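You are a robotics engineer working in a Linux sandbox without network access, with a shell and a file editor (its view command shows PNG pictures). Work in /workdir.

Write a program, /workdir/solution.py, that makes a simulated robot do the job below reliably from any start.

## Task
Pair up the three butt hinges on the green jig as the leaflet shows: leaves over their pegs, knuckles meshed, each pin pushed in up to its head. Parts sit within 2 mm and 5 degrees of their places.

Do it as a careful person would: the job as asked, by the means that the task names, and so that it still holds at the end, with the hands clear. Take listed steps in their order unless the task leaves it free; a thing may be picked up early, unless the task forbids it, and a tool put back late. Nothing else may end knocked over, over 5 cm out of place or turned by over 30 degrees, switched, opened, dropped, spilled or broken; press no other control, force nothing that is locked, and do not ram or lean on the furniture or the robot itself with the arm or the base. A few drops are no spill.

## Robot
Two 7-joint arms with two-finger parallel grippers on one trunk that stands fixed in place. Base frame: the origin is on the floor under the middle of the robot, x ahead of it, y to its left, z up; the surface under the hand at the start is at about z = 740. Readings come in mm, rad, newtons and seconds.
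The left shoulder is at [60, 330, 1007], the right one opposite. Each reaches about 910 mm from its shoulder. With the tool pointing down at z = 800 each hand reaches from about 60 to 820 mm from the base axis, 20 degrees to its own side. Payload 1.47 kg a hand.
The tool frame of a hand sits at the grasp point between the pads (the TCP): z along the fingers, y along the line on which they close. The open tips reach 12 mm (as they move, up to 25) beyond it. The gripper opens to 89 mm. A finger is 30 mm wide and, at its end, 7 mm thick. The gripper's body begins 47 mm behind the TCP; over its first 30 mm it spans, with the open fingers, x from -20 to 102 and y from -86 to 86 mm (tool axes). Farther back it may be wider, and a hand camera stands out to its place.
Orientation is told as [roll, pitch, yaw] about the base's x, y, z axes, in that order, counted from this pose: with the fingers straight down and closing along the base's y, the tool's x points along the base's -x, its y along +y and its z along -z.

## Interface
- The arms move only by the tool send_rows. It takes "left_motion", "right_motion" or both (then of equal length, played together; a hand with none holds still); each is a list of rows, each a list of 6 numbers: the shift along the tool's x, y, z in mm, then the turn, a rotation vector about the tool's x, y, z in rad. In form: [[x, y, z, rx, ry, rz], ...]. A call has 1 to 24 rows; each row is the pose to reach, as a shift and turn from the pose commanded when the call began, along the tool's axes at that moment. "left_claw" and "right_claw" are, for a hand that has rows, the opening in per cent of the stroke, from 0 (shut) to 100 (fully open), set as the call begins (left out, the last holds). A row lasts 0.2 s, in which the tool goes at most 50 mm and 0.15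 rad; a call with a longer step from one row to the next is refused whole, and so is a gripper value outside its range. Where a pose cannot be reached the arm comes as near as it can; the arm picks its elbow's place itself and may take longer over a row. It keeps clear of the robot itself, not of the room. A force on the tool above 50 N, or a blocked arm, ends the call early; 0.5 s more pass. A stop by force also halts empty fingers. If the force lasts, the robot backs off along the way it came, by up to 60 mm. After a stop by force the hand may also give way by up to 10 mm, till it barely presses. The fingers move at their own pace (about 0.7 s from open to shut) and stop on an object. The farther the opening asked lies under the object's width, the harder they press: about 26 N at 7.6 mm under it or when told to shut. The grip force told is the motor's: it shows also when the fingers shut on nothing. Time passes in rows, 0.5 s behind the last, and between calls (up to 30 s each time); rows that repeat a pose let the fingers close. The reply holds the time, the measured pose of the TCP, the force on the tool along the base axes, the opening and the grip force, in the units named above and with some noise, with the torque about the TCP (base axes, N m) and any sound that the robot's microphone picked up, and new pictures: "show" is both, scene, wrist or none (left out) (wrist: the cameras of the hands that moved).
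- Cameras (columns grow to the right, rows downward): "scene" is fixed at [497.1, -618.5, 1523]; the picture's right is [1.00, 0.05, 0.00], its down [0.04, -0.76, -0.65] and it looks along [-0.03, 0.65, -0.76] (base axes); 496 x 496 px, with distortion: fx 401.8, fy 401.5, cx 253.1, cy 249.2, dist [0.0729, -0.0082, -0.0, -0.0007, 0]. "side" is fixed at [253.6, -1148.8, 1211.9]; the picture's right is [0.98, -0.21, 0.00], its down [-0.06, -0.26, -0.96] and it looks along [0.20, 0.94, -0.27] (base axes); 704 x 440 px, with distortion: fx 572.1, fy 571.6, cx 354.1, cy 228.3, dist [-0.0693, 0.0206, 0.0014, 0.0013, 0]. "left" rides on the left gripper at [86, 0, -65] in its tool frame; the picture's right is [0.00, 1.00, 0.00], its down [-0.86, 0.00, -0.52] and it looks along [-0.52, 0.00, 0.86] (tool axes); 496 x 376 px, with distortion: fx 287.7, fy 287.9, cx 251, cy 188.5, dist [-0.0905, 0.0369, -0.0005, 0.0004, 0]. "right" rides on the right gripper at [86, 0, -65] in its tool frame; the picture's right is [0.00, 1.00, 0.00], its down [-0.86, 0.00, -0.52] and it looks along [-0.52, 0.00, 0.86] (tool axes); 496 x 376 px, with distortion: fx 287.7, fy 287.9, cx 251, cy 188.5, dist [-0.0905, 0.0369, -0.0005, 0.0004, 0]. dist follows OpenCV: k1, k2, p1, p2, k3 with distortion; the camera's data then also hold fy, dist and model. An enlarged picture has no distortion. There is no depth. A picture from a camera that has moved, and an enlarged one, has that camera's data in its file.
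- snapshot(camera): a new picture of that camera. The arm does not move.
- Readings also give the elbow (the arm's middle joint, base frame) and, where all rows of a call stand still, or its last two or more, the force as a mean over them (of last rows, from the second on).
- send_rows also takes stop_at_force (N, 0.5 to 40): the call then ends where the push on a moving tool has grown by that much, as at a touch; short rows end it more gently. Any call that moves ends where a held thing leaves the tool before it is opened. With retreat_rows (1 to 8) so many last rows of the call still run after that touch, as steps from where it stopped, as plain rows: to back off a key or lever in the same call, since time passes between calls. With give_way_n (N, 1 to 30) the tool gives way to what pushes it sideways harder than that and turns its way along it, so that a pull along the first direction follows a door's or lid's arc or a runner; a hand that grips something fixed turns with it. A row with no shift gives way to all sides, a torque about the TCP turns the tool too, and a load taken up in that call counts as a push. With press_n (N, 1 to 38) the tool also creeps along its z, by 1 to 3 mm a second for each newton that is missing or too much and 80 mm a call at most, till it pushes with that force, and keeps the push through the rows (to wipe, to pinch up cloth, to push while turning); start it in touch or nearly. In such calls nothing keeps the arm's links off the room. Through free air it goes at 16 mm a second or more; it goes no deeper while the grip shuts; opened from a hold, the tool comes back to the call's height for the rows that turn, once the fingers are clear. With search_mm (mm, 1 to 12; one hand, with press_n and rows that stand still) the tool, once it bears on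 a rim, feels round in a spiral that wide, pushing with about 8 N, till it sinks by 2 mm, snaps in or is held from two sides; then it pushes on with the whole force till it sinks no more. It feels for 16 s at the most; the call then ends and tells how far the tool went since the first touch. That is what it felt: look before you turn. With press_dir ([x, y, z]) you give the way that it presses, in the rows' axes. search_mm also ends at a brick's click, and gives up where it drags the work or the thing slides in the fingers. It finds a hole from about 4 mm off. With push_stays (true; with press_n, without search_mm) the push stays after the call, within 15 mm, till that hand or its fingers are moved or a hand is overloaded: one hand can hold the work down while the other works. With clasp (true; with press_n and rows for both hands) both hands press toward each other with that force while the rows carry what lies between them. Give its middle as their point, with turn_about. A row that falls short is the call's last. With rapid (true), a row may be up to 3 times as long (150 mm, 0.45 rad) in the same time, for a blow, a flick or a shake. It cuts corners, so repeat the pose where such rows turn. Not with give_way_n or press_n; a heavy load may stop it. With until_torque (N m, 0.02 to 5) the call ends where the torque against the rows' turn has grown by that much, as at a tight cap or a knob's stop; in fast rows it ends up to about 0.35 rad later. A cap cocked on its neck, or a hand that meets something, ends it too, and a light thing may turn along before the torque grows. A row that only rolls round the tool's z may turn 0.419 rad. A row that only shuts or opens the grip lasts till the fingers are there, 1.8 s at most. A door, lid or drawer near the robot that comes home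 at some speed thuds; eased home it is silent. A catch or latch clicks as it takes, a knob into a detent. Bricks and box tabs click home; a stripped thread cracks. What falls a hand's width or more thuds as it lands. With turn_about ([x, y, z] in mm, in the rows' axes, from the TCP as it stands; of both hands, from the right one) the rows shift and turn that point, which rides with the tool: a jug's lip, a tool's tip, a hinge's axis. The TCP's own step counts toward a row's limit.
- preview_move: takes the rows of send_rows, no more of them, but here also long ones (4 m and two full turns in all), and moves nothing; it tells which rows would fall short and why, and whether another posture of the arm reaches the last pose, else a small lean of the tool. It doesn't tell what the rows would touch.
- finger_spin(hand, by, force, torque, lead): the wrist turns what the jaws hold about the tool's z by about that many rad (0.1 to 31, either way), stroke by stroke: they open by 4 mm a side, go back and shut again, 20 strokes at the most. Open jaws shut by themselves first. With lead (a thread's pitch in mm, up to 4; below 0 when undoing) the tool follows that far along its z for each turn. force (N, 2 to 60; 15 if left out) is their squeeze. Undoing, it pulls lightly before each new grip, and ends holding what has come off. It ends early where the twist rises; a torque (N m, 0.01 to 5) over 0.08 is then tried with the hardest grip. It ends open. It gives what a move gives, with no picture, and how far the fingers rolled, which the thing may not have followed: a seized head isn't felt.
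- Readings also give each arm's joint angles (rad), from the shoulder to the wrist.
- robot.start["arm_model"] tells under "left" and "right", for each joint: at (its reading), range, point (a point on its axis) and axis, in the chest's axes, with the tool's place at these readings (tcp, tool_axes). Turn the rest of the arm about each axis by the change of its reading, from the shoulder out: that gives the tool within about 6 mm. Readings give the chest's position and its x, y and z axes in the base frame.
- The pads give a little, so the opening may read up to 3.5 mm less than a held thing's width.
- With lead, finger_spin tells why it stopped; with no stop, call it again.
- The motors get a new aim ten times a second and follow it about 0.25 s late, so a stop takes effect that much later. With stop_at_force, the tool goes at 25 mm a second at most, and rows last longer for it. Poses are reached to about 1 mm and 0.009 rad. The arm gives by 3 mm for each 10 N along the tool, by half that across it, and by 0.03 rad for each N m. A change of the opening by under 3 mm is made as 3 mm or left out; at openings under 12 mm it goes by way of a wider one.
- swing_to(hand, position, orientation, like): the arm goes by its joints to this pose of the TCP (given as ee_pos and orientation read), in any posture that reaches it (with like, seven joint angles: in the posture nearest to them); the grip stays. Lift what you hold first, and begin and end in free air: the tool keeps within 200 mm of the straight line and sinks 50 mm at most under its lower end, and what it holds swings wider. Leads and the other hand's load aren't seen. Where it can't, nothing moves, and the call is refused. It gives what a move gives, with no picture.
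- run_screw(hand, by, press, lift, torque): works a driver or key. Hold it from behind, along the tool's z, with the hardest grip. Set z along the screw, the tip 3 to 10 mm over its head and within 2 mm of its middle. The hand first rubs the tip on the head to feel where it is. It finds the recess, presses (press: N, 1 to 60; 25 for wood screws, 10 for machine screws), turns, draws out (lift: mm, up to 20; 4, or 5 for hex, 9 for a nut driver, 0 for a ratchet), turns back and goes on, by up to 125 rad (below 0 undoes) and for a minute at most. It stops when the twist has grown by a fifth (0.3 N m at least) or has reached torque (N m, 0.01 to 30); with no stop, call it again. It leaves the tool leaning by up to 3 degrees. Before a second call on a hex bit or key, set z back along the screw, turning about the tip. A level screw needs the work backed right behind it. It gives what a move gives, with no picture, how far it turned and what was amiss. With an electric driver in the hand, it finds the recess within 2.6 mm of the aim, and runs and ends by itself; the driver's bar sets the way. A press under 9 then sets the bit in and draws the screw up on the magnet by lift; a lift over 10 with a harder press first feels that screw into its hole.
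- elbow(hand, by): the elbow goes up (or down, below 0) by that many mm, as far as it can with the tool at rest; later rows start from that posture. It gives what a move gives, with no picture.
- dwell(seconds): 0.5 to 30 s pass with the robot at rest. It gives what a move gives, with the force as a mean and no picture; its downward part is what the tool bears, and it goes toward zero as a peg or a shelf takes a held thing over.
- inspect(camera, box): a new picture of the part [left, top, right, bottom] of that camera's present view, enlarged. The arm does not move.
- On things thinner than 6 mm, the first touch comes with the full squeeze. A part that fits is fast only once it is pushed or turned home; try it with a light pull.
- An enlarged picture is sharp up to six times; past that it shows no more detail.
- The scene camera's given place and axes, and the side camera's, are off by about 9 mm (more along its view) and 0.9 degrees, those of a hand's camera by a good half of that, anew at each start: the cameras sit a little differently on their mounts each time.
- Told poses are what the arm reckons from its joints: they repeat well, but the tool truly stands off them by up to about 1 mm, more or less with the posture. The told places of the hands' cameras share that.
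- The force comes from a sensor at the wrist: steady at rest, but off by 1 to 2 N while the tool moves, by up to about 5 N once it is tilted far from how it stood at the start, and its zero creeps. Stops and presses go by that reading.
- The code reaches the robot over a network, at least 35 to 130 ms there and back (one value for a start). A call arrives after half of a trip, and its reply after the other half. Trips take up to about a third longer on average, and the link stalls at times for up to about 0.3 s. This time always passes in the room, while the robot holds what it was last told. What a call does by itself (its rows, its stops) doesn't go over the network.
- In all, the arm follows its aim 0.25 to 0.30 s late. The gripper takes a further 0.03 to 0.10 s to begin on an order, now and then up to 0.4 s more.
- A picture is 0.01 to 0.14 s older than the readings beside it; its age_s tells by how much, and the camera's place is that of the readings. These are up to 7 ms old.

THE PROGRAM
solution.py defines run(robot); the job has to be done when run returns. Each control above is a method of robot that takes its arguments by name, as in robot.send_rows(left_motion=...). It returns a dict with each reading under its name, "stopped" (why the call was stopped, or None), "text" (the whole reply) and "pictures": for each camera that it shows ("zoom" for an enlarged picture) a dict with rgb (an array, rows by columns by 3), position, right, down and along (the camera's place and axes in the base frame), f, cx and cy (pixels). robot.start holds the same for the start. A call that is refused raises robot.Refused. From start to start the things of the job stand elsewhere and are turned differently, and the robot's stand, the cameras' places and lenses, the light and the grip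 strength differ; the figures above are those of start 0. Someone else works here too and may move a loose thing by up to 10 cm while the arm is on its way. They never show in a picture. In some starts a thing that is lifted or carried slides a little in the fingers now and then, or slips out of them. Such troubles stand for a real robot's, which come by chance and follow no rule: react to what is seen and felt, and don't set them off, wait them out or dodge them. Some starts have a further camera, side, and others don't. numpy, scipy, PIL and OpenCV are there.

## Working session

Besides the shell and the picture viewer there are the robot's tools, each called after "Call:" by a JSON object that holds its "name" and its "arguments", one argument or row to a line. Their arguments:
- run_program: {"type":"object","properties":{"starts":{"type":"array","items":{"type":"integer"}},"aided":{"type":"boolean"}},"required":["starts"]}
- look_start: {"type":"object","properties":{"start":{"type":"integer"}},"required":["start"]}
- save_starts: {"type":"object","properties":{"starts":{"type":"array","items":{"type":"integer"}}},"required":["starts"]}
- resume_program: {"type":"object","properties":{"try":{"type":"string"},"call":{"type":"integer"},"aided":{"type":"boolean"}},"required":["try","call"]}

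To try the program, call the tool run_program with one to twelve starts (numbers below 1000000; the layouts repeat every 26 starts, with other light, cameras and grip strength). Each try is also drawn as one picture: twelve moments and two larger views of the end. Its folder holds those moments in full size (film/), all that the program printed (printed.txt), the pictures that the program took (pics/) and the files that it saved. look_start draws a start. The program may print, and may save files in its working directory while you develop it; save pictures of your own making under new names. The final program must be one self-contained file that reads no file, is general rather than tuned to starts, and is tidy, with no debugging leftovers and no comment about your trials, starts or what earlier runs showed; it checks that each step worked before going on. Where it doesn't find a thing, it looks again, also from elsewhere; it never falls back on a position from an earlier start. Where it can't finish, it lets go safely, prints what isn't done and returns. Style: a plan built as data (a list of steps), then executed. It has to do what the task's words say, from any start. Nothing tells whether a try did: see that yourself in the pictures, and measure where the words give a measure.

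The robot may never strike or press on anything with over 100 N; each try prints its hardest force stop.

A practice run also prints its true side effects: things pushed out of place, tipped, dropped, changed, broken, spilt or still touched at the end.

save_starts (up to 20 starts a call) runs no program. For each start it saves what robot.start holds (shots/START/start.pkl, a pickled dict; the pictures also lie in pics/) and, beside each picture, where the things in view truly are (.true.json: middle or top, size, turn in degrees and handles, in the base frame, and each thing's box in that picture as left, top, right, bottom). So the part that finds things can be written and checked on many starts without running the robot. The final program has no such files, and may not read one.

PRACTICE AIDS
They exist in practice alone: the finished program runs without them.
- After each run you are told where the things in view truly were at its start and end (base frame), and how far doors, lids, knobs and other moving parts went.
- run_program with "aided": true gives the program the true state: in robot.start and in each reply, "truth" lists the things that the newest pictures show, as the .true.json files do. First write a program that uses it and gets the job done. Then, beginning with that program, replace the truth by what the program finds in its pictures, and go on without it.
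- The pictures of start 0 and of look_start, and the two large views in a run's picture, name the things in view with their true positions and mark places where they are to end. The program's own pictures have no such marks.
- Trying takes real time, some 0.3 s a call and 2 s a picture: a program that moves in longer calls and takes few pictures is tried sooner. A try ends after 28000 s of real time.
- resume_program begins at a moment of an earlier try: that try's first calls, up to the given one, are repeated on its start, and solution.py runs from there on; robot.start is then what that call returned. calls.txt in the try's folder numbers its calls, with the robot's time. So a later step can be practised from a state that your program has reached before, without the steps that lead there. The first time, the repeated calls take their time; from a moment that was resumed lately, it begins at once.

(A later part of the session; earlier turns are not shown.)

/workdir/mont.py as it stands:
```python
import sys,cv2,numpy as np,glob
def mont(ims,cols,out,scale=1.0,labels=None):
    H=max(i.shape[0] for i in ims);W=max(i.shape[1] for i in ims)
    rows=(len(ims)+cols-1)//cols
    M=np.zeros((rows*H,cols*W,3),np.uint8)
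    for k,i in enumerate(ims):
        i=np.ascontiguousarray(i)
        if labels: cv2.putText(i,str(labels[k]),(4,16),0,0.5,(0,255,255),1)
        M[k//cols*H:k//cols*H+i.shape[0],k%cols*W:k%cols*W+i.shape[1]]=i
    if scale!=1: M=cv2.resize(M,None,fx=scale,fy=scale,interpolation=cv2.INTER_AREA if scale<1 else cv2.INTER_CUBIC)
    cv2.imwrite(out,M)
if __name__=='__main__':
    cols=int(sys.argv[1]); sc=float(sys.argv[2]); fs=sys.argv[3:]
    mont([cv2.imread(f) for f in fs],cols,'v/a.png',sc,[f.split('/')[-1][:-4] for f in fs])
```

```bash
cd /workdir && ls && wc -l src/*.py && cat mk.sh sm.sh && cat t1.py off.py
```

```text
ba0.py
core.py
dbg.py
e1.py
geo0.pkl
geo1.pkl
geofit.py
gfing.py
gjig.pkl
gjig.py
gleaf.py
gpin.py
he0.npy
lay.py
lib0.py
mk.sh
mont.py
off.py
old
pics
runs
shots
sm.sh
solution.py
src
start0
t1.py
t10.py
t2.py
t3.py
t4.py
t5.py
t6.py
t7.py
t8.py
t9.py
tri.py
v
  313 src/a_geometry.py
   48 src/b_arm.py
  122 src/c_vision.py
   98 src/d_search.py
   32 src/dev_collect.py
   84 src/e_motion.py
  145 src/f_grips.py
  424 src/g_job.py
   43 src/h_plan.py
   19 src/x1.py
   24 src/x2.py
  115 src/z_dev.py
 1467 total
#!/bin/bash
cd /workdir; cat src/[a-h]_*.py > core.py; cat core.py "$@" > solution.py
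#!/bin/bash
# short summary of runs
cd /workdir; for d in "$@"; do for r in runs/${d}*; do echo "# $r"; grep -h "SETBACK\|SLID\|SHORT\|STOP\|TRUTH\|REFUSED\|SOUND\|PUTDOWN\|^END\|^FINAL\|Error" $r/dev.txt | cut -c1-${W:-190} | head -${N:-25}; done; done
from off import *
import sys
for run in sys.argv[1:]:
    for p in load(run):
        if p['who']!='look_at_station': continue
        job,view=state(p)
        for part in PARTS[2::3]:
            q=view.pixels(apply(inv(view.camera)@p['jig']@part.seat,[(0,0,0)]))[0]
            if abs(q[0]-248)>40: continue
            t=truth(p,part); d=np.array(t['centre'])-part.middle(p['jig']@part.seat) if t else None
            o=job.seat_offset(view,part); s=FITS[-1][0][-1]
            print(run,p['call'],part,'true',None if d is None else d.round(0),sticking_out(view,p['wood'],part,p['jig']@part.seat),fmt(o)[:16],f'{s.support:.2f}')
import pickle,glob,time
from core import *
import core
from dbg import draw,tname
from mont import mont
np.set_printoptions(precision=2,suppress=True,linewidth=200)
class R: start=pickle.load(open('shots/0/start.pkl','rb'))
def fmt(v): return 'None' if v is None else '['+' '.join(f'{x:.1f}' for x in v[:3])+'|'+' '.join(f'{1000*x:.0f}' for x in v[3:])+']'
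def load(run): return pickle.load(open(f'runs/{run}/pics.pkl','rb'))
def state(p):
    job=Job(R); a=job.arm=job.arms[p['side']]
    a.mount,a.wood,a.jig,a.gap=p['mount'],p['wood'],p['jig'],p['gap']; a.reading=p['pose']
    job.bench.seated={PARTS[i] for i in p['seated']}; job.bench.lies={PARTS[i]:l for i,l in p['lies'].items()}
    view=View(p['pic'],p['gap'],p['mount']); a.look=lambda:view
    if p['load']: part=PARTS[p['load'][0]]; job.load=Load(part,grips(part)[0],p['load'][1])
    return job,view
def truth(p,part):
    return next((t for t in p['truth'] or [] if t['name']==tname(part)),None)
FITS=[]
_fit=core.fit
def fit(s,u,*a,**k):
    r=_fit(s,u,*a,**k); FITS.append((s,u)); return r
core.fit=fit
```

```bash
cd /workdir && cat src/a_geometry.py src/b_arm.py
```

```text
"""Pair up three butt hinges on the green jig.

The hand cameras find the jig and the parts by fitting edge models to their
pictures. Each part is picked up, measured in the fingers, brought to its
place and checked there. Lengths are in mm, angles in rad, forces in N.
"""
import math
from collections import Counter
from dataclasses import dataclass
from functools import lru_cache
from itertools import product

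import cv2
import numpy as np
from scipy.spatial import ConvexHull
from scipy.spatial.transform import Rotation

# ---------------------------------------------------------------- frames

inv = np.linalg.inv
norm = np.linalg.norm


def frame(position=(0, 0, 0), turn=(0, 0, 0)):
    """4 x 4 pose from a position and a rotation vector."""
    pose = np.eye(4)
    pose[:3, :3] = Rotation.from_rotvec(turn).as_matrix()
    pose[:3, 3] = position
    return pose


def shift(x=0.0, y=0.0, z=0.0):
    return frame((x, y, z))


def turn(x=0.0, y=0.0, z=0.0):
    return frame(turn=(x, y, z))


def six(pose):
    """Position and rotation vector of a pose."""
    return np.r_[pose[:3, 3], Rotation.from_matrix(pose[:3, :3]).as_rotvec()]


def apply(pose, points):
    return np.asarray(points, float) @ pose[:3, :3].T + pose[:3, 3]


def heading(pose):
    return math.atan2(pose[1, 0], pose[0, 0])


def lifted(pose, height):
    return shift(z=height) @ pose


def leaning(lean, yaw=0.0, roll=0.0):
    """Tool axes with the camera ahead and the fingers `lean` forward of straight down."""
    return turn(z=yaw) @ turn(x=roll) @ turn(y=-lean) @ turn(x=math.pi)


# ---------------------------------------------------------------- shapes

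FAR = 30.0              # distances beyond this are not told apart


def block(xs, ys, zs):
    return np.array([(x, y, z) for x in xs for y in ys for z in zs], float)


def lathe(origin, axis, profile, sides=24):
    """Corners of a turned body; the profile lists (place along the axis, radius)."""
    angles = 2 * np.pi * np.arange(sides) / sides
    rings = [np.c_[np.full(sides, at), r * np.cos(angles), r * np.sin(angles)] for at, r in profile]
    return np.roll(np.vstack(rings), axis, axis=1) + origin


class Solid:
    """A convex body."""

    def __init__(self, corners):
        self.corners = np.asarray(corners, float)
        self.hull = ConvexHull(self.corners)
        self.planes = np.unique(self.hull.equations.round(6), axis=0)
        self.middle = (self.corners.min(0) + self.corners.max(0)) / 2
        self.radius = norm(self.corners - self.middle, axis=1).max()

    def edges(self):
        """Each edge as its two ends and the normals of its two faces."""
        normals = self.hull.equations[:, :3]
        for i, neighbours in enumerate(self.hull.neighbors):
            for k, j in enumerate(neighbours):
                if j > i and normals[i] @ normals[j] < 0.9999:
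                    a, b = self.corners[np.delete(self.hull.simplices[i], k)]
                    yield a, b, normals[i], normals[j]

    def hides(self, points, eye):
        """Which points the body hides from the eye."""
        rays, to_middle = eye - points, self.middle - points
        along = np.clip((rays * to_middle).sum(1) / (rays * rays).sum(1), 0, 1)
        near = norm(to_middle - along[:, None] * rays, axis=1) < self.radius
        depth = -0.12 - points[near] @ self.planes[:, :3].T - self.planes[:, 3]
        rate = rays[near] @ self.planes[:, :3].T + 1e-9
        crossing = depth / rate
        hidden = np.zeros(len(points), bool)
        hidden[near] = (np.where(rate < 0, crossing, 0).max(1).clip(0)
                        < np.where(rate > 0, crossing, 1).min(1).clip(None, 1))
        return hidden

    def distance(self, points):
        """Lower bound of the nearest point's distance from the body; negative inside."""
        near = points[norm(points - self.middle, axis=1) < self.radius + FAR]
        return (near @ self.planes[:, :3].T + self.planes[:, 3]).max(1).min(initial=FAR)


class Model:
    """Convex bodies and the sampled edges by which a picture shows them.

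    `rims` are circles (middle, axis, side they face, radius); `bulk` are
    bodies that hide things but whose own edges are not looked for. The edges of
    a `glossy` model are sought in hue alone, since its highlights are false edges.
    A `slim` one is placed by its axis and its ends, since its width tells little.
    """

    def __init__(self, bodies, rims=(), bulk=(), spacing=1.5, glossy=False, slim=False):
        self.glossy = glossy
        self.solids = [Solid(corners) for corners in bodies]
        lines = [edge for solid in self.solids for edge in solid.edges()]
        self.solids += [Solid(corners) for corners in bulk]
        for middle, axis, side, radius in rims:
            circle, normal = lathe(middle, axis, [(0, radius)]), side * np.eye(3)[axis]
            lines += [(a, b, normal, normal) for a, b in zip(circle, np.roll(circle, 1, 0))]
        rows = []
        for a, b, one, other in lines:
            length = norm(b - a)
            count = math.ceil(length / spacing)
            sharp = one is other or (one @ other < 0.7 and not glossy)
            rows += [np.r_[a + (b - a) * (i + 0.5) / count, (b - a) / length, one, other, sharp,
                           math.sqrt(length / count / spacing)] for i in range(count)]
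        rows = np.array(rows)
        self.points, self.tangents, *self.normals = np.hsplit(rows[:, :12], 4)
        self.sharp, self.weights = rows[:, 12] > 0, rows[:, 13]
        self.anchors = self.points * (1, 0, 0) if slim else self.points
        self.corners = np.vstack([solid.corners for solid in self.solids])
        self.middle = (self.corners.min(0) + self.corners.max(0)) / 2
        self.radius = norm(self.corners - self.middle, axis=1).max()

    def hides(self, points, eye):
        return np.any([solid.hides(points, eye) for solid in self.solids], axis=0)

    def distance(self, other, pose):
        """How near the edges and corners of another model, placed in this one's frame, come to it."""
        points = apply(pose, np.vstack([other.points, other.corners]))
        return min(solid.distance(points) for solid in self.solids)

    def outline(self, eye):
        """Indices of the edge samples that show from the eye."""
        one, other = (((eye - self.points) * normal).sum(1) > 0 for normal in self.normals)
        index = np.flatnonzero((one != other) | (self.sharp & one))
        return index[~self.hides(self.points[index], eye)]


# ---------------------------------------------------------------- the things of the job

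BENCH_Z = 740.0
RAIL_HEIGHT = 22.0      # the racks hold the parts so high above the bench
BLOCK_HEIGHT = 34.0     # the jig's blocks carry the leaves so high
PEG_HEIGHT = 6.6
PLATE = 3.0             # thickness of a leaf
KNUCKLE = 6.0           # radius of a knuckle, and the height of its bore
SHANK, HEAD = 3.0, 6.5  # radii of a pin
HEAD_LENGTH = 13.0


@dataclass(frozen=True)
class Hinge:
    """The jig's frame: on the bench under the front end of the middle hinge, x along the pins."""
    finish: str
    length: float
    width: float        # of a leaf, from the pin's axis to its outer edge
    station: float      # y of its axis on the jig

    @property
    def leaves(self):
        return Part(self, 1), Part(self, -1)

    def holes(self, side):
        """(x, y) of a leaf's screw holes, from the middle of the hinge."""
        x = self.length / 2 - (10 if side > 0 else 20)
        return [(end * x, side * (self.width - 13)) for end in (-1, 1)]

    def knuckles(self, side):
        """From and to where a leaf's knuckles run along the axis."""
        pitch, end = self.length / 5, self.length / 2
        return [(max(-end, (k - 0.5) * pitch + 0.5 - (k == -2)), min(end, (k + 0.5) * pitch - 0.5 + (k == 2)))
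                for k in ((-2, 0, 2) if side > 0 else (-1, 1))]


HINGES = (Hinge("steel", 100, 38, 98), Hinge("brass", 88, 35, 0), Hinge("black", 76, 32, -98))


@dataclass(frozen=True)
class Part:
    """A leaf (side +1: three knuckles, plate to the left; -1: two knuckles) or a pin (side 0).

    A leaf's frame lies under the middle of its knuckles' axis, a pin's on its axis under the head.
    """
    hinge: Hinge
    side: int

    def __str__(self):
        return f"{self.hinge.finish} {('pin', 'three-knuckle leaf', 'two-knuckle leaf')[self.side]}"

    @property
    def is_pin(self):
        return self.side == 0

    @property
    def seat(self):
        """Where the part belongs, in the jig's frame."""
        if self.is_pin:
            return shift(0, self.hinge.station, BLOCK_HEIGHT + KNUCKLE)
        return shift(self.hinge.length / 2, self.hinge.station, BLOCK_HEIGHT)

    @property
    def racked(self):
        """How it lies on its rack, over the base's origin."""
        return shift(z=BENCH_Z + RAIL_HEIGHT + SHANK * self.is_pin)

    @property
    def flat(self):
        """How it lies on the bare bench."""
        if self.is_pin:
            return shift(z=BENCH_Z + HEAD) @ turn(y=(HEAD - SHANK) / self.hinge.length)
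        return shift(z=BENCH_Z)

    def middle(self, pose):
        return apply(pose, self.model.middle)

    @property
    @lru_cache(maxsize=None)
    def rack(self):
        """The stretch of rack under it, in its frame."""
        x, y, _ = self.model.middle
        half, floor = 25 if self.is_pin else 36, BENCH_Z - self.racked[2, 3]
        x += 38 - self.hinge.length / 2 if self.is_pin else 0
        return Model([block((x - 42, x + 42), (y - half, y + half), (floor, floor + 9.5))]
                     + [block((x + end * 22, x + end * 30), (y - half, y + half), (floor + 9.5, 0)) for end in (-1, 1)],
                     spacing=3)

    @property
    @lru_cache(maxsize=None)
    def model(self):
        length, width, side = self.hinge.length, self.hinge.width, self.side
        if self.is_pin:
            return Model([lathe((0, 0, 0), 0, [(-HEAD_LENGTH, 4.5), (-11.6, HEAD), (-1, HEAD), (0, 5.5)]),
                          lathe((0, 0, 0), 0, [(-1, SHANK), (length - 4.7, SHANK), (length - 1, 1.4)])],
                         glossy=self.hinge.finish != "black", slim=True)
        spans = self.hinge.knuckles(side)
        plate = block((-length / 2, length / 2), (7 * side, width * side), (0, PLATE))
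        knuckles = [lathe((0, 0, KNUCKLE), 0, [(a, KNUCKLE), (b, KNUCKLE)]) for a, b in spans]
        rims = [((x, y, PLATE), 2, 1, 4.1) for x, y in self.hinge.holes(side)]
        rims += [((x, y, 0), 2, -1, 2.7) for x, y in self.hinge.holes(side)]
        tabs = [block(span, (2 * side, 8 * side), (0, PLATE)) for span in spans]
        return Model([plate] + knuckles, rims, tabs)


def jig_model():
    bodies = [block((0.2, 119.4), (-149.5, 149.5), (0, 10.1))]
    for hinge in HINGES:
        y, half, end = hinge.station, hinge.width - 7.1, hinge.length
        bodies.append(block((1.05, end - 0.15), (y - half, y + half), (10.1, BLOCK_HEIGHT)))
        bodies.append(block((end + 1.15, end + 8.9), (y - 5.9, y + 5.9), (10.1, 45.9)))
        bodies += [lathe((end / 2 + x, y + across, BLOCK_HEIGHT), 2,
                         [(0, 2.35), (2.4, 2.35), (PEG_HEIGHT, 0.86)], 16)
                   for x, across in hinge.holes(1) + hinge.holes(-1)]
    return Model(bodies, spacing=2.5)


JIG = jig_model()
LEAFLET = Model([np.vstack([block((145, 400), (-220, 220), (0,)), block((290, 400), (-220, 220), (220,))])], spacing=10)
PARTS = [Part(hinge, side) for hinge in HINGES for side in (1, -1, 0)]

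# ---------------------------------------------------------------- the hand

STROKE = 88.9
CAMERA = shift(86.3, 0, -64.7) @ turn(y=-0.543) @ turn(z=math.pi / 2)
PALM = Model([block((-20, 102), (-60, 60), (-47, -77)), block((-42, 42), (-50, 50), (-77, -200))], spacing=8)
WRIST_OFFSET, WRIST_TO_TCP = 76.0, 247.0


def fingertip(gap):
    """How far the fingers reach beyond the TCP; they swing on links of 55 mm."""
    return math.sqrt(55 ** 2 - (gap / 2 - 9) ** 2) - 30.5


def slab(half_width, ys, top, tip, corner):
    """A finger's plate with a rounded end."""
    arc = [(half_width - corner * (1 - math.cos(a)), tip - corner * (1 - math.sin(a)))
           for a in np.linspace(0, math.pi / 2, 6)]
    return np.array([(s * x, y, z) for x, z in arc + [(half_width, top)] for s in (1, -1) for y in ys])


@lru_cache(maxsize=64)
def hand_model(gap):
    """The fingers and their links in the tool's frame."""
    tip, y = fingertip(gap), gap / 2
    finger = [slab(15, (y, y + 2), tip - 40, tip - 1, 2.5), slab(16, (y + 2, y + 7), tip - 42, tip, 3)]
    bulk = [slab(9, (y + 7, y + 15), tip - 42, tip - 5, 7),
            np.vstack([block((-13, 13), (y + 1, y + 21), (tip - 37, tip - 50)), block((-13, 13), (y, y + 45), (tip - 65,))])]
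    mirror = np.array([1, -1, 1])
    return Model(finger + [body * mirror for body in finger], bulk=bulk + [body * mirror for body in bulk], spacing=1.0)

# ---------------------------------------------------------------- the arm's kinematics

class Kinematics:
    """One arm as a chain of joint axes, used to choose postures with the elbow up."""

    def __init__(self, model, chest):
        self.at = np.array(model["at"])
        self.limits = np.array(model["range"]).T
        self.axes = np.array(model["axis"])
        self.points = np.array(model["point"]) + chest
        self.tool = frame(np.array(model["tcp"]) + chest)
        self.tool[:3, :3] = Rotation.from_matrix(np.array(model["tool_axes"]).T).as_matrix()
        self.shoulder = self.points[0]

    def forward(self, angles):
        """The tool's pose, and a point and the axis of each joint."""
        pose, points, axes = np.eye(4), [], []
        for point, axis, rotation in zip(self.points, self.axes,
                                         Rotation.from_rotvec(self.axes * (angles - self.at)[:, None]).as_matrix()):
            points.append(apply(pose, point))
            axes.append(pose[:3, :3] @ axis)
            step = np.eye(4)
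            step[:3, :3], step[:3, 3] = rotation, point - rotation @ point
            pose = pose @ step
        return pose @ self.tool, np.array(points), np.array(axes)

    def stretch(self, pose):
        """Distance from the shoulder to the wrist with the tool at this pose."""
        x, y, z = apply(inv(pose), self.shoulder)
        return math.hypot(math.hypot(x, y) - WRIST_OFFSET, z + WRIST_TO_TCP)

    def posture(self, pose):
        """Joint angles for the pose with the elbow up and the wrist unflipped, or None."""
        x, y = pose[:2, 3] - self.shoulder[:2]
        bearing = math.atan2(y, x) * self.axes[0, 2]
        angles = np.array([bearing, 0.2, 0, 2.0, 0, 0.8, bearing - heading(pose) * self.axes[0, 2]])
        ease = np.array([0, 0, 1.0, 0, 0.3, 0, 0])
        for _ in range(80):
            now, points, axes = self.forward(angles)
            error = np.r_[(pose[:3, 3] - now[:3, 3]) / 300, six(pose @ inv(now))[3:]]
            jacobian = np.vstack([np.cross(axes, now[:3, 3] - points).T / 300, axes.T])
            step = np.linalg.lstsq(np.vstack([300 * jacobian, np.diag(ease), np.eye(7)]),
                                   np.r_[300 * error, -ease * angles, np.zeros(7)], rcond=None)[0]
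            angles = np.clip(angles + step * min(1, 0.3 / norm(step)), self.limits[0] + 0.1, self.limits[1] - 0.1)
            if norm(step) < 2e-3:
                break
        return angles if norm(error) < 3e-3 else None
```

```bash
cd /workdir && cat src/c_vision.py src/d_search.py
```

```text
# ---------------------------------------------------------------- fitting models to pictures

class View:
    """A hand camera's picture, freed of distortion; `mount` leads from the camera's told place to its true one."""

    def __init__(self, picture, gap, mount):
        self.hand = hand_model(round(gap * 4) / 4)
        self.told = frame(picture["position"])
        self.told[:3, :3] = Rotation.from_matrix(np.c_[picture["right"], picture["down"], picture["along"]]).as_matrix()
        self.camera, self.from_tool = self.told @ mount, inv(CAMERA @ mount)
        self.lens = np.array([[picture["f"], 0, picture["cx"]], [0, picture.get("fy", picture["f"]), picture["cy"]], [0, 0, 1]])
        self.size = picture["rgb"].shape[1::-1]
        maps = cv2.initUndistortRectifyMap(self.lens, np.array(picture.get("dist", np.zeros(5))), None,
                                           self.lens, self.size, cv2.CV_32FC1)
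        image = cv2.remap(picture["rgb"].astype(np.float32), *maps, cv2.INTER_CUBIC, borderMode=cv2.BORDER_REPLICATE)
        self.image = cv2.GaussianBlur(image.clip(0, 255), (0, 0), 0.7)
        logs = 100 * np.log(self.image + 40)
        self.hues = logs - logs.mean(2, keepdims=True)

    def pixels(self, points):
        """Where points given in the camera's frame appear."""
        rays = points @ self.lens.T
        return rays[:, :2] / rays[:, 2:].clip(1, None)

    def contains(self, pixels, margin=3):
        return ((pixels > margin) & (pixels < np.array(self.size) - 1 - margin)).all(1)

    def sight(self, model, pose, sought=True):
        """A sighting of a model whose pose in the base frame is what `pose()` gives."""
        from_base = inv(self.camera)
        return Sighting(self, model, lambda: from_base @ pose(), sought)

    def sight_hand(self):
        return Sighting(self, self.hand, lambda: self.from_tool, sought=False)

    def edges_near(self, pixels, normals, radius, glossy):
        """Offset along each normal to the likeliest edge, and that edge's contrast over the grain."""
        image = self.hues if glossy else self.image
        grain = 0.3 + np.median(norm(image[1::8] - image[:-1:8], axis=2))
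        steps = np.arange(-radius - 1, radius + 1.1, 0.5)
        line = pixels[:, None] + steps[:, None] * normals[:, None]
        along = normals[:, None, ::-1] * (-1, 1)
        profile = np.mean([cv2.remap(image, (line + k * along).astype(np.float32), None, cv2.INTER_LINEAR,
                                     borderMode=cv2.BORDER_REPLICATE) for k in (-1.5, 0, 1.5)], axis=0)
        slope = norm(profile[:, 2:] - profile[:, :-2], axis=2)
        before, here, after, steps = slope[:, :-2], slope[:, 1:-1], slope[:, 2:], steps[2:-2]
        peaks = here * ((here > before) & (here >= after))
        best = np.arange(len(pixels)), (np.sqrt(peaks) * np.exp(-0.8 * (steps / radius) ** 2)).argmax(1)
        fine = (before - after)[best] / np.minimum((before - 2 * here + after)[best], -1e-6)
        return steps[best[1]] + 0.25 * fine.clip(-1, 1), peaks[best] / grain


class Unknown:
    """A pose to be fitted: a first guess, and how far off it may be along and about its axes."""

    def __init__(self, guess, shifts, turns):
        self.guess, self.offset = guess, np.zeros(6)
        self.spread = np.r_[np.broadcast_to(shifts, 3), np.broadcast_to(turns, 3)]
        self.pose = guess

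    def move(self, step):
        self.offset = self.offset + step
        self.pose = self.guess @ frame(self.offset[:3], self.offset[3:])


@dataclass
class Sighting:
    """A model in a picture; `place()` gives its pose in the camera's frame."""
    view: View
    model: Model
    place: callable
    sought: bool = True     # otherwise it only hides what lies behind it
    support: float = 0.0    # share of its edges that the picture bears out
    shown: float = 0.0      # share of its edges that are in view

    def measure(self, others, radius):
        """Edge samples in view: indices, their normals in the picture, offsets found, weights."""
        pose = self.place()
        index = outline = self.model.outline(inv(pose)[:3, 3])
        index = index[self.view.contains(self.view.pixels(apply(pose, self.model.points[index])))]
        for other in others:
            if other is not self and other.view is self.view:
                to_other = inv(other.place())
                index = index[~other.model.hides(apply(to_other @ pose, self.model.points[index]), to_other[:3, 3])]
        self.shown, self.support = len(index) / len(outline), 0.0
        if len(index) < 8:
            return None
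        points = self.model.points[index]
        pixels = self.view.pixels(apply(pose, points))
        along = self.view.pixels(apply(pose, points + 0.01 * self.model.tangents[index])) - pixels
        length = norm(along, axis=1)
        normals = along[:, ::-1] * (-1, 1) / length[:, None]
        offsets, contrast = self.view.edges_near(pixels, normals, radius, self.model.glossy)
        weights = self.model.weights[index] ** 2 * np.minimum(length / length.mean(), 1)
        self.support = np.average((abs(offsets) < 0.9) & (contrast > 1.5), weights=weights)
        weights = weights * (contrast / 5).clip(0, 1) ** 2 / (1 + (3 * offsets / radius) ** 2) ** 2
        return index, normals, offsets, weights


def fit(sightings, unknowns, radii=(8, 6, 4, 3, 2, 2)):
    """Move the unknowns until the models' edges lie on those of the pictures."""
    spread = np.concatenate([unknown.spread for unknown in unknowns])
    for radius in radii:
        matrix = np.eye(len(spread))
        vector = -np.concatenate([unknown.offset for unknown in unknowns]) / spread
        for sighting in sightings:
            if not sighting.sought or not (samples := sighting.measure(sightings, radius)):
                continue
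            index, normals, offsets, weights = samples
            points = sighting.model.anchors[index]
            pixels, columns = sighting.view.pixels(apply(sighting.place(), points)), []
            for unknown in unknowns:
                for nudge in np.diag(unknown.spread / 1000):
                    unknown.move(nudge)
                    columns.append(1000 * ((sighting.view.pixels(apply(sighting.place(), points)) - pixels) * normals).sum(1))
                    unknown.move(-nudge)
            jacobian = np.array(columns)
            matrix += (jacobian * weights) @ jacobian.T
            vector += (jacobian * weights) @ offsets
        for unknown, step in zip(unknowns, (np.linalg.solve(matrix, vector) * spread).reshape(-1, 6)):
            unknown.move(step)

# ---------------------------------------------------------------- finding things by their colour

UNSEEN = 0.3            # the tint taken for places that a picture does not show
ALL_YAWS = np.arange(72) * math.pi / 36


def ramp(values, low, high):
    return np.clip((values - low) / (high - low), 0, 1)


def silhouette(shape, outlines):
    """Mask of the convex hulls of some sets of pixels."""
    mask = np.zeros(shape, np.uint8)
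    for pixels in outlines:
        cv2.fillConvexPoly(mask, cv2.convexHull((16 * pixels).astype(np.int32)), 255, cv2.LINE_AA, 4)
    return mask.astype(np.float32) / 255


def wood_colour(view):
    """Log colour of the bench, which fills most of a picture taken from high up."""
    return np.median(np.log(view.image + 10).reshape(-1, 3), axis=0)


def tint(view, wood, name):
    """How much each pixel looks like a finish, like the jig's green or like plain grey."""
    red, green, blue = np.moveaxis(np.log(view.image + 10) - wood, 2, 0)
    yellow, pale = 2 * green - red - blue, blue - red
    plain = ramp(yellow, 0.25, 0.1)
    grey, glare = plain * ramp(pale, 0.1, 0.28), 0.7 * ramp(view.image[..., 1], 215, 245)
    values = {"green": ramp(green - red, 0.3, 0.45),
              "grey": ramp(pale, 0.1, 0.28),
              "steel": np.maximum(grey * ramp(green, -0.9, 0.1), glare),
              "brass": np.maximum(ramp(yellow, 0.1, 0.28) * ramp(pale, 0.25, 0.05), glare),
              "black": np.maximum(grey * ramp(green, 0.6, -0.1),
                                  plain * ramp(pale, -0.08, 0.12) * ramp(green, -0.1, -0.35))}[name]
    fingers = [view.pixels(apply(view.from_tool, solid.corners)) for solid in view.hand.solids]
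    covered = cv2.dilate(silhouette(red.shape, fingers), np.ones((7, 7)))
    return (values * (1 - covered) + UNSEEN * covered).astype(np.float32)


class Plan:
    """The tint that some pictures show, laid on a level plane; rows run along y, columns along x."""

    def __init__(self, views, wood, name, height, cells=560):
        cameras = [view.camera for view in views]
        centre = np.mean([pose[:3, 3] + pose[:3, 2] * (height - pose[2, 3]) / pose[2, 2] for pose in cameras], axis=0)
        self.step = max(1.0, (cameras[0][2, 3] - height) / views[0].lens[0, 0])
        self.origin = centre[:2] - cells / 2 * self.step
        to_base = np.array([[self.step, 0, self.origin[0]], [0, self.step, self.origin[1]], [0, 0, height], [0, 0, 1]])
        self.values = np.mean([cv2.warpPerspective(tint(view, wood, name), view.lens @ inv(view.camera)[:3] @ to_base,
                                                   (cells, cells), flags=cv2.INTER_LINEAR | cv2.WARP_INVERSE_MAP,
                                                   borderValue=UNSEEN) for view in views], axis=0)

    def matches(self, model, rest, yaws=ALL_YAWS, count=1):
        """The best (score, pose) of a model that lies as at `rest`, but shifted and turned on the plane."""
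        rest = shift(*-apply(rest, model.middle)[:2]) @ rest
        half, scores = int(model.radius / self.step) + 6, []
        for yaw in yaws:
            inside = silhouette((2 * half + 1,) * 2, [apply(turn(z=yaw) @ rest, solid.corners)[:, :2] / self.step + half
                                                      for solid in model.solids])
            around = cv2.dilate(inside, np.ones((9, 9))) - inside
            scores.append(cv2.filter2D(self.values, -1, inside / inside.sum() - 1.5 * around / around.sum()))
        scores, found = np.array(scores), []
        best = scores.max(0)
        for _ in range(count):
            _, score, _, (u, v) = cv2.minMaxLoc(best)
            place = shift(*self.origin + self.step * np.array([u, v])) @ turn(z=yaws[scores[:, v, u].argmax()])
            found.append((score, place @ rest))
            cv2.circle(best, (u, v), int(25 / self.step), 0, -1)
        return found


def match_jig(view, wood):
    plan = Plan([view], wood, "green", BENCH_Z + 12)
    return plan.matches(JIG, shift(z=BENCH_Z), np.linspace(-0.2, 0.2, 17))[0]


def match_part(views, wood, part, rest, count=1, cells=560):
    plan = Plan(views, wood, part.hinge.finish, rest[2, 3] + PLATE * (not part.is_pin), cells)
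    return plan.matches(part.model, rest, count=count)


def sticking_out(view, wood, pin, seat):
    """How far the pin's colour reaches out from the mouth of its hinge."""
    reach = np.arange(1.0, pin.hinge.length + 25)
    line = [view.pixels(apply(inv(view.camera) @ seat, np.c_[-reach, 0 * reach + y, 0 * reach + SHANK])) for y in (-1.5, 0, 1.5)]
    values = cv2.remap(tint(view, wood, pin.hinge.finish), np.float32(line), None, cv2.INTER_LINEAR).mean(0)
    return np.r_[0, np.cumsum(values - 0.45)].argmax()


def wall_beside(view, wood, jig):
    """The y at which the bench ends on the left, or at which the picture of it does."""
    plan = Plan([view], wood, "grey", BENCH_Z)
    ys = plan.origin[1] + plan.step * np.arange(len(plan.values))
    greyness = np.median(plan.values[:, 230:380], axis=1)
    return ys[(ys > jig[1, 3] + 280) & (greyness > 0.9 * UNSEEN)].min(initial=ys[-1])
```

```bash
cd /workdir && cat src/e_motion.py src/f_grips.py
```

```text
# ---------------------------------------------------------------- one arm with its hand and camera

class Setback(Exception):
    """A step did not work and has to be tried anew."""


TOOL_AT_ZERO = np.diag([-1.0, 1.0, -1.0])
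MOST_ROWS = 24


class Arm:
    """Moves one arm and takes its pictures. Poses are those that its camera's told place implies."""

    def __init__(self, robot, name, side):
        self.robot, self.name, self.side = robot, name, side
        self.kinematics = Kinematics(robot.start["arm_model"][name], np.array(robot.start["chest position"]))
        self.mount = np.eye(4)      # from the camera's told place to its true one
        self.bias = np.eye(4)       # from the tool's reading to its pose
        self.wood = None            # the bench's colour in its camera
        self.jig = None             # the jig's pose as this arm sees it
        self.note(robot.start)

    def note(self, reply):
        self.reading = frame(reply[self.name + "_ee_pos"])
        self.reading[:3, :3] = Rotation.from_euler("xyz", reply[self.name + "_orientation"]).as_matrix() @ TOOL_AT_ZERO
        self.gap = reply[self.name + "_finger_gap"]
        self.stopped = reply.get("stopped")

    @property
    def pose(self):
        return self.reading @ self.bias

    def look(self):
        view = View(self.robot.snapshot(camera=self.name)["pictures"][self.name], self.gap, self.mount)
        self.bias = inv(self.reading) @ view.told @ inv(CAMERA)
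        return view

    def look_closer(self):
        """The middle of the camera's view, enlarged."""
        rows, columns = self.robot.start["pictures"][self.name]["rgb"].shape[:2]
        box = [columns // 4, rows // 4, 3 * columns // 4, 3 * rows // 4]
        return View(self.robot.inspect(camera=self.name, box=box)["pictures"]["zoom"], self.gap, self.mount)

    def send(self, poses, gap=None, force=None):
        call = {self.name + "_motion": [six(inv(self.reading) @ pose @ inv(self.bias)).tolist() for pose in poses]}
        if gap is not None:
            call[self.name + "_claw"] = float(np.clip(100 * gap / STROKE, 0, 100))
        if force is not None:
            call["stop_at_force"] = force
        self.note(self.robot.send_rows(**call))
        return not self.stopped and norm((self.pose - poses[-1])[:3, 3]) < 8

    def move(self, *poses, step=40, settle=2, gap=None, force=None):
        """Go straight through the poses, `step` mm a row; with `force`, up to a touch. Tells whether it got there."""
        path = []
        for start, end in zip((self.pose,) + poses, poses):
            leg = six(inv(start) @ end)
            count = math.ceil(max(norm(leg[:3]) / step, norm(leg[3:]) / 0.11, 1))
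            path += [start @ frame(*np.split(leg * (i + 1) / count, 2)) for i in range(count)]
        path += path[-1:] * settle
        return all(self.send(path[first:first + MOST_ROWS], gap, force) for first in range(0, len(path), MOST_ROWS))

    def set_gap(self, gap):
        self.send([self.pose] * 3, gap)

    def swing(self, pose):
        """Go by the joints to a pose high up, taking the elbow-up posture; by rows if that is not possible."""
        reading, like = pose @ inv(self.bias), self.kinematics.posture(pose)
        if like is not None:
            orientation = Rotation.from_matrix(reading[:3, :3] @ TOOL_AT_ZERO).as_euler("xyz")
            try:
                return self.note(self.robot.swing_to(hand=self.name, position=reading[:3, 3].tolist(),
                                                     orientation=orientation.tolist(), like=like.tolist()))
            except self.robot.Refused:
                pass
        self.move(pose)

    def looking_at(self, spot, distance, lean=None, yaw=0.0):
        """The tool's pose that has a spot in the middle of the picture."""
        if lean is None:
            lean = np.interp(norm((spot - self.kinematics.shoulder)[:2]), (300, 800), (0.25, 0.8))
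        return shift(*spot) @ leaning(lean, yaw) @ shift(*-apply(CAMERA, (0, 0, distance)))


# ---------------------------------------------------------------- grips

@dataclass
class Grip:
    pose: np.ndarray    # of the tool, in the part's frame
    width: float        # of the part between the pads
    spare: float        # how much wider the fingers open
    fitting: bool       # whether the part can be put in its place with it


def lowest_corner(corners):
    return corners[corners[:, 2].argmin()]


def leaf_grip(part, lean, roll, knuckle, spare):
    """Across the leaf, with one pad on a knuckle and the other, which `roll` lowers, on the plate's edge."""
    side, axes = part.side, leaning(lean, roll=-part.side * roll)
    across = -side * axes[:3, 1]
    low, high = KNUCKLE * across[2] - KNUCKLE, side * part.hinge.width * across[1]
    corners = apply(axes, hand_model(round(high - low)).corners)
    lowest = lowest_corner(corners[corners @ across < 0])
    x = -min(2.5 * (1 / math.tan(lean) - math.tan(lean)), 13) if side > 0 else 5.3 * math.tan(lean) - 18
    x, z = x + 0.4 * part.hinge.length * knuckle - lowest[0], 2.8 - 10 * roll - lowest[2]
    y = ((low + high) / 2 - z * across[2]) / across[1]
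    return Grip(shift(x, y, z) @ axes, high - low, spare, fitting=knuckle == 0)


def head_grip(lean, depth, spare):
    """On a pin's head, from behind, the fingers' lowest corner `depth` under the axis."""
    axes = leaning(lean)
    lowest = lowest_corner(apply(axes, hand_model(round(2 * HEAD)).corners))
    x = -2.5 - min((depth + 0.3) / math.tan(lean), 22)
    return Grip(shift(x - lowest[0], 0, -depth - lowest[2]) @ axes, 2 * HEAD, spare, fitting=lean > 0.4)


def shank_grip(x, roll, spare):
    """On a pin's shank, from above."""
    return Grip(shift(x) @ leaning(0, roll=roll) @ shift(z=4 - fingertip(2 * SHANK)), 2 * SHANK, spare, fitting=False)


@lru_cache(maxsize=None)
def grips(part):
    """The grips on a part, the better ones first."""
    if part.is_pin:
        leans = (0.75, 0.85, 0.65, 0.55, 0.45, 0.25, 0.1)
        return ([head_grip(lean, depth, spare) for spare, lean, depth in product((10, 5), leans, (8, 4.7))]
                + [shank_grip(x, roll, spare) for spare, roll, x in product((10, 5), (0, 0.3, -0.3), (25, 40, 55))])
    leans, knuckles = (0.45, 0.35, 0.55, 0.25, 0.65, 0.15, 0.75, 0.85), (0, 1, -1) if part.side > 0 else (0, 1)
    return [leaf_grip(part, lean, roll, knuckle, spare)
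            for knuckle, spare, roll, lean in product(knuckles, (10, 5), (0.14, 0.04), leans)]


def drawn_up(pose, height):
    """The tool's pose raised in the plane of its fingers."""
    way = np.array([0, 0, 1]) - pose[2, 1] * pose[:3, 1]
    return shift(*way * height / way[2]) @ pose


def upright(pose):
    """A pin's pose, rolled about its own axis until its y is level."""
    return pose @ turn(x=-math.atan2(pose[2, 1], pose[2, 2]))


# ---------------------------------------------------------------- what is known of the bench

class Bench:
    """Where things are, and where that leaves room for a hand."""

    def __init__(self):
        self.wall = math.inf    # y of the wall on the left
        self.lies = {}          # where each loose part was last seen
        self.racks = {}         # where each part lay on its rack
        self.handled = set()    # parts that may no longer lie as they came
        self.seated = set()

    def fixtures(self, jig):
        """(model, pose) of the jig and of what is in place on it."""
        return [(JIG, jig)] + [(part.model, jig @ part.seat) for part in PARTS if part in self.seated]

    def obstacles(self, jig, part):
        """(model, pose) of everything but the part; places that it has taken since are out of date."""
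        lie = self.lies[part]
        at_home = part in self.racks and norm((self.racks[part] - lie)[:3, 3]) < 15
        loose = [(other.model, pose) for other, pose in self.lies.items() if other != part and other not in self.seated]
        racks = [(other.rack, pose) for other, pose in self.racks.items()
                 if other == part or not (at_home and other.side == part.side)]
        return (self.fixtures(jig) + [(LEAFLET, jig)]
                + [thing for thing in loose + racks if self.apart(part.model, lie, [thing]) > -1.4])

    @staticmethod
    def apart(model, pose, things):
        """How near a model comes to the things; negative where it would overlap one."""
        return min((min(other.distance(model, inv(place) @ pose), model.distance(other, inv(pose) @ place))
                    for other, place in things
                    if norm(apply(place, other.middle) - apply(pose, model.middle)) < other.radius + model.radius + FAR),
                   default=FAR)

    def hand_fits(self, pose, grip, obstacles):
        """Whether the hand has room at this pose, with the fingers as wide as for the grip."""
        for model, margin in ((hand_model(round(grip.width + grip.spare)), 0.6), (PALM, 4)):
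            if (apply(pose, model.corners)[:, 2].min() < BENCH_Z + margin
                    or self.apart(model, pose, obstacles) < margin):
                return False
        return True

    def room_for_arm(self, arm, pose):
        """How far the arm's joints stay from the wall with the tool at this pose; zero if it is out of reach."""
        if not 200 < arm.kinematics.stretch(pose) < 625 or (angles := arm.kinematics.posture(pose)) is None:
            return 0.0
        return self.wall - arm.kinematics.forward(angles)[1][3:, 1].max()

    def choose_grip(self, arm, part, fitting):
        """The best grip for picking the part up, and with `fitting` for putting it in place too; or None."""
        lies, seat = [self.lies[part]], arm.jig @ part.seat
        if fitting and part.is_pin:
            lies += [seat @ shift(x=-x) for x in np.linspace(1.5, part.hinge.length + 12, 4)]
        elif fitting:
            lies += [lifted(seat, self.release_height(part))]
        obstacles, best = self.obstacles(arm.jig, part), (65.0, None)
        for grip in grips(part):
            poses = [lie @ grip.pose for lie in lies]
            if (grip.fitting or not fitting) and all(self.hand_fits(pose, grip, obstacles) for pose in poses):
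                room = min(self.room_for_arm(arm, pose) for pose in poses[:2])
                if room > 105:
                    return grip
                if room > best[0] + 3:
                    best = room, grip
        return best[1]

    def release_height(self, part):
        """A leaf is let go so far over its seat, to keep the finger off the leaf beside it."""
        return 3.0 if Part(part.hinge, -part.side) in self.seated else 0.3

    def clear_place(self, arm, part, near):
        """A pose on the bare bench with room all round, facing ahead, not far from a point."""
        obstacles = self.obstacles(arm.jig, part)
        spots = sorted(product(range(420, 681, 20), range(-400, 401, 20)), key=lambda spot: norm(spot - near[:2]))
        for x, y in spots:
            pose = shift(x, y) @ part.flat
            if (all(self.apart(part.model, shift(x=back) @ pose, obstacles) > 25 for back in (0, -30))
                    and self.room_for_arm(arm, pose @ grips(part)[0].pose) > 150):
                return pose
        raise Setback("there is no clear place on the bench")
```

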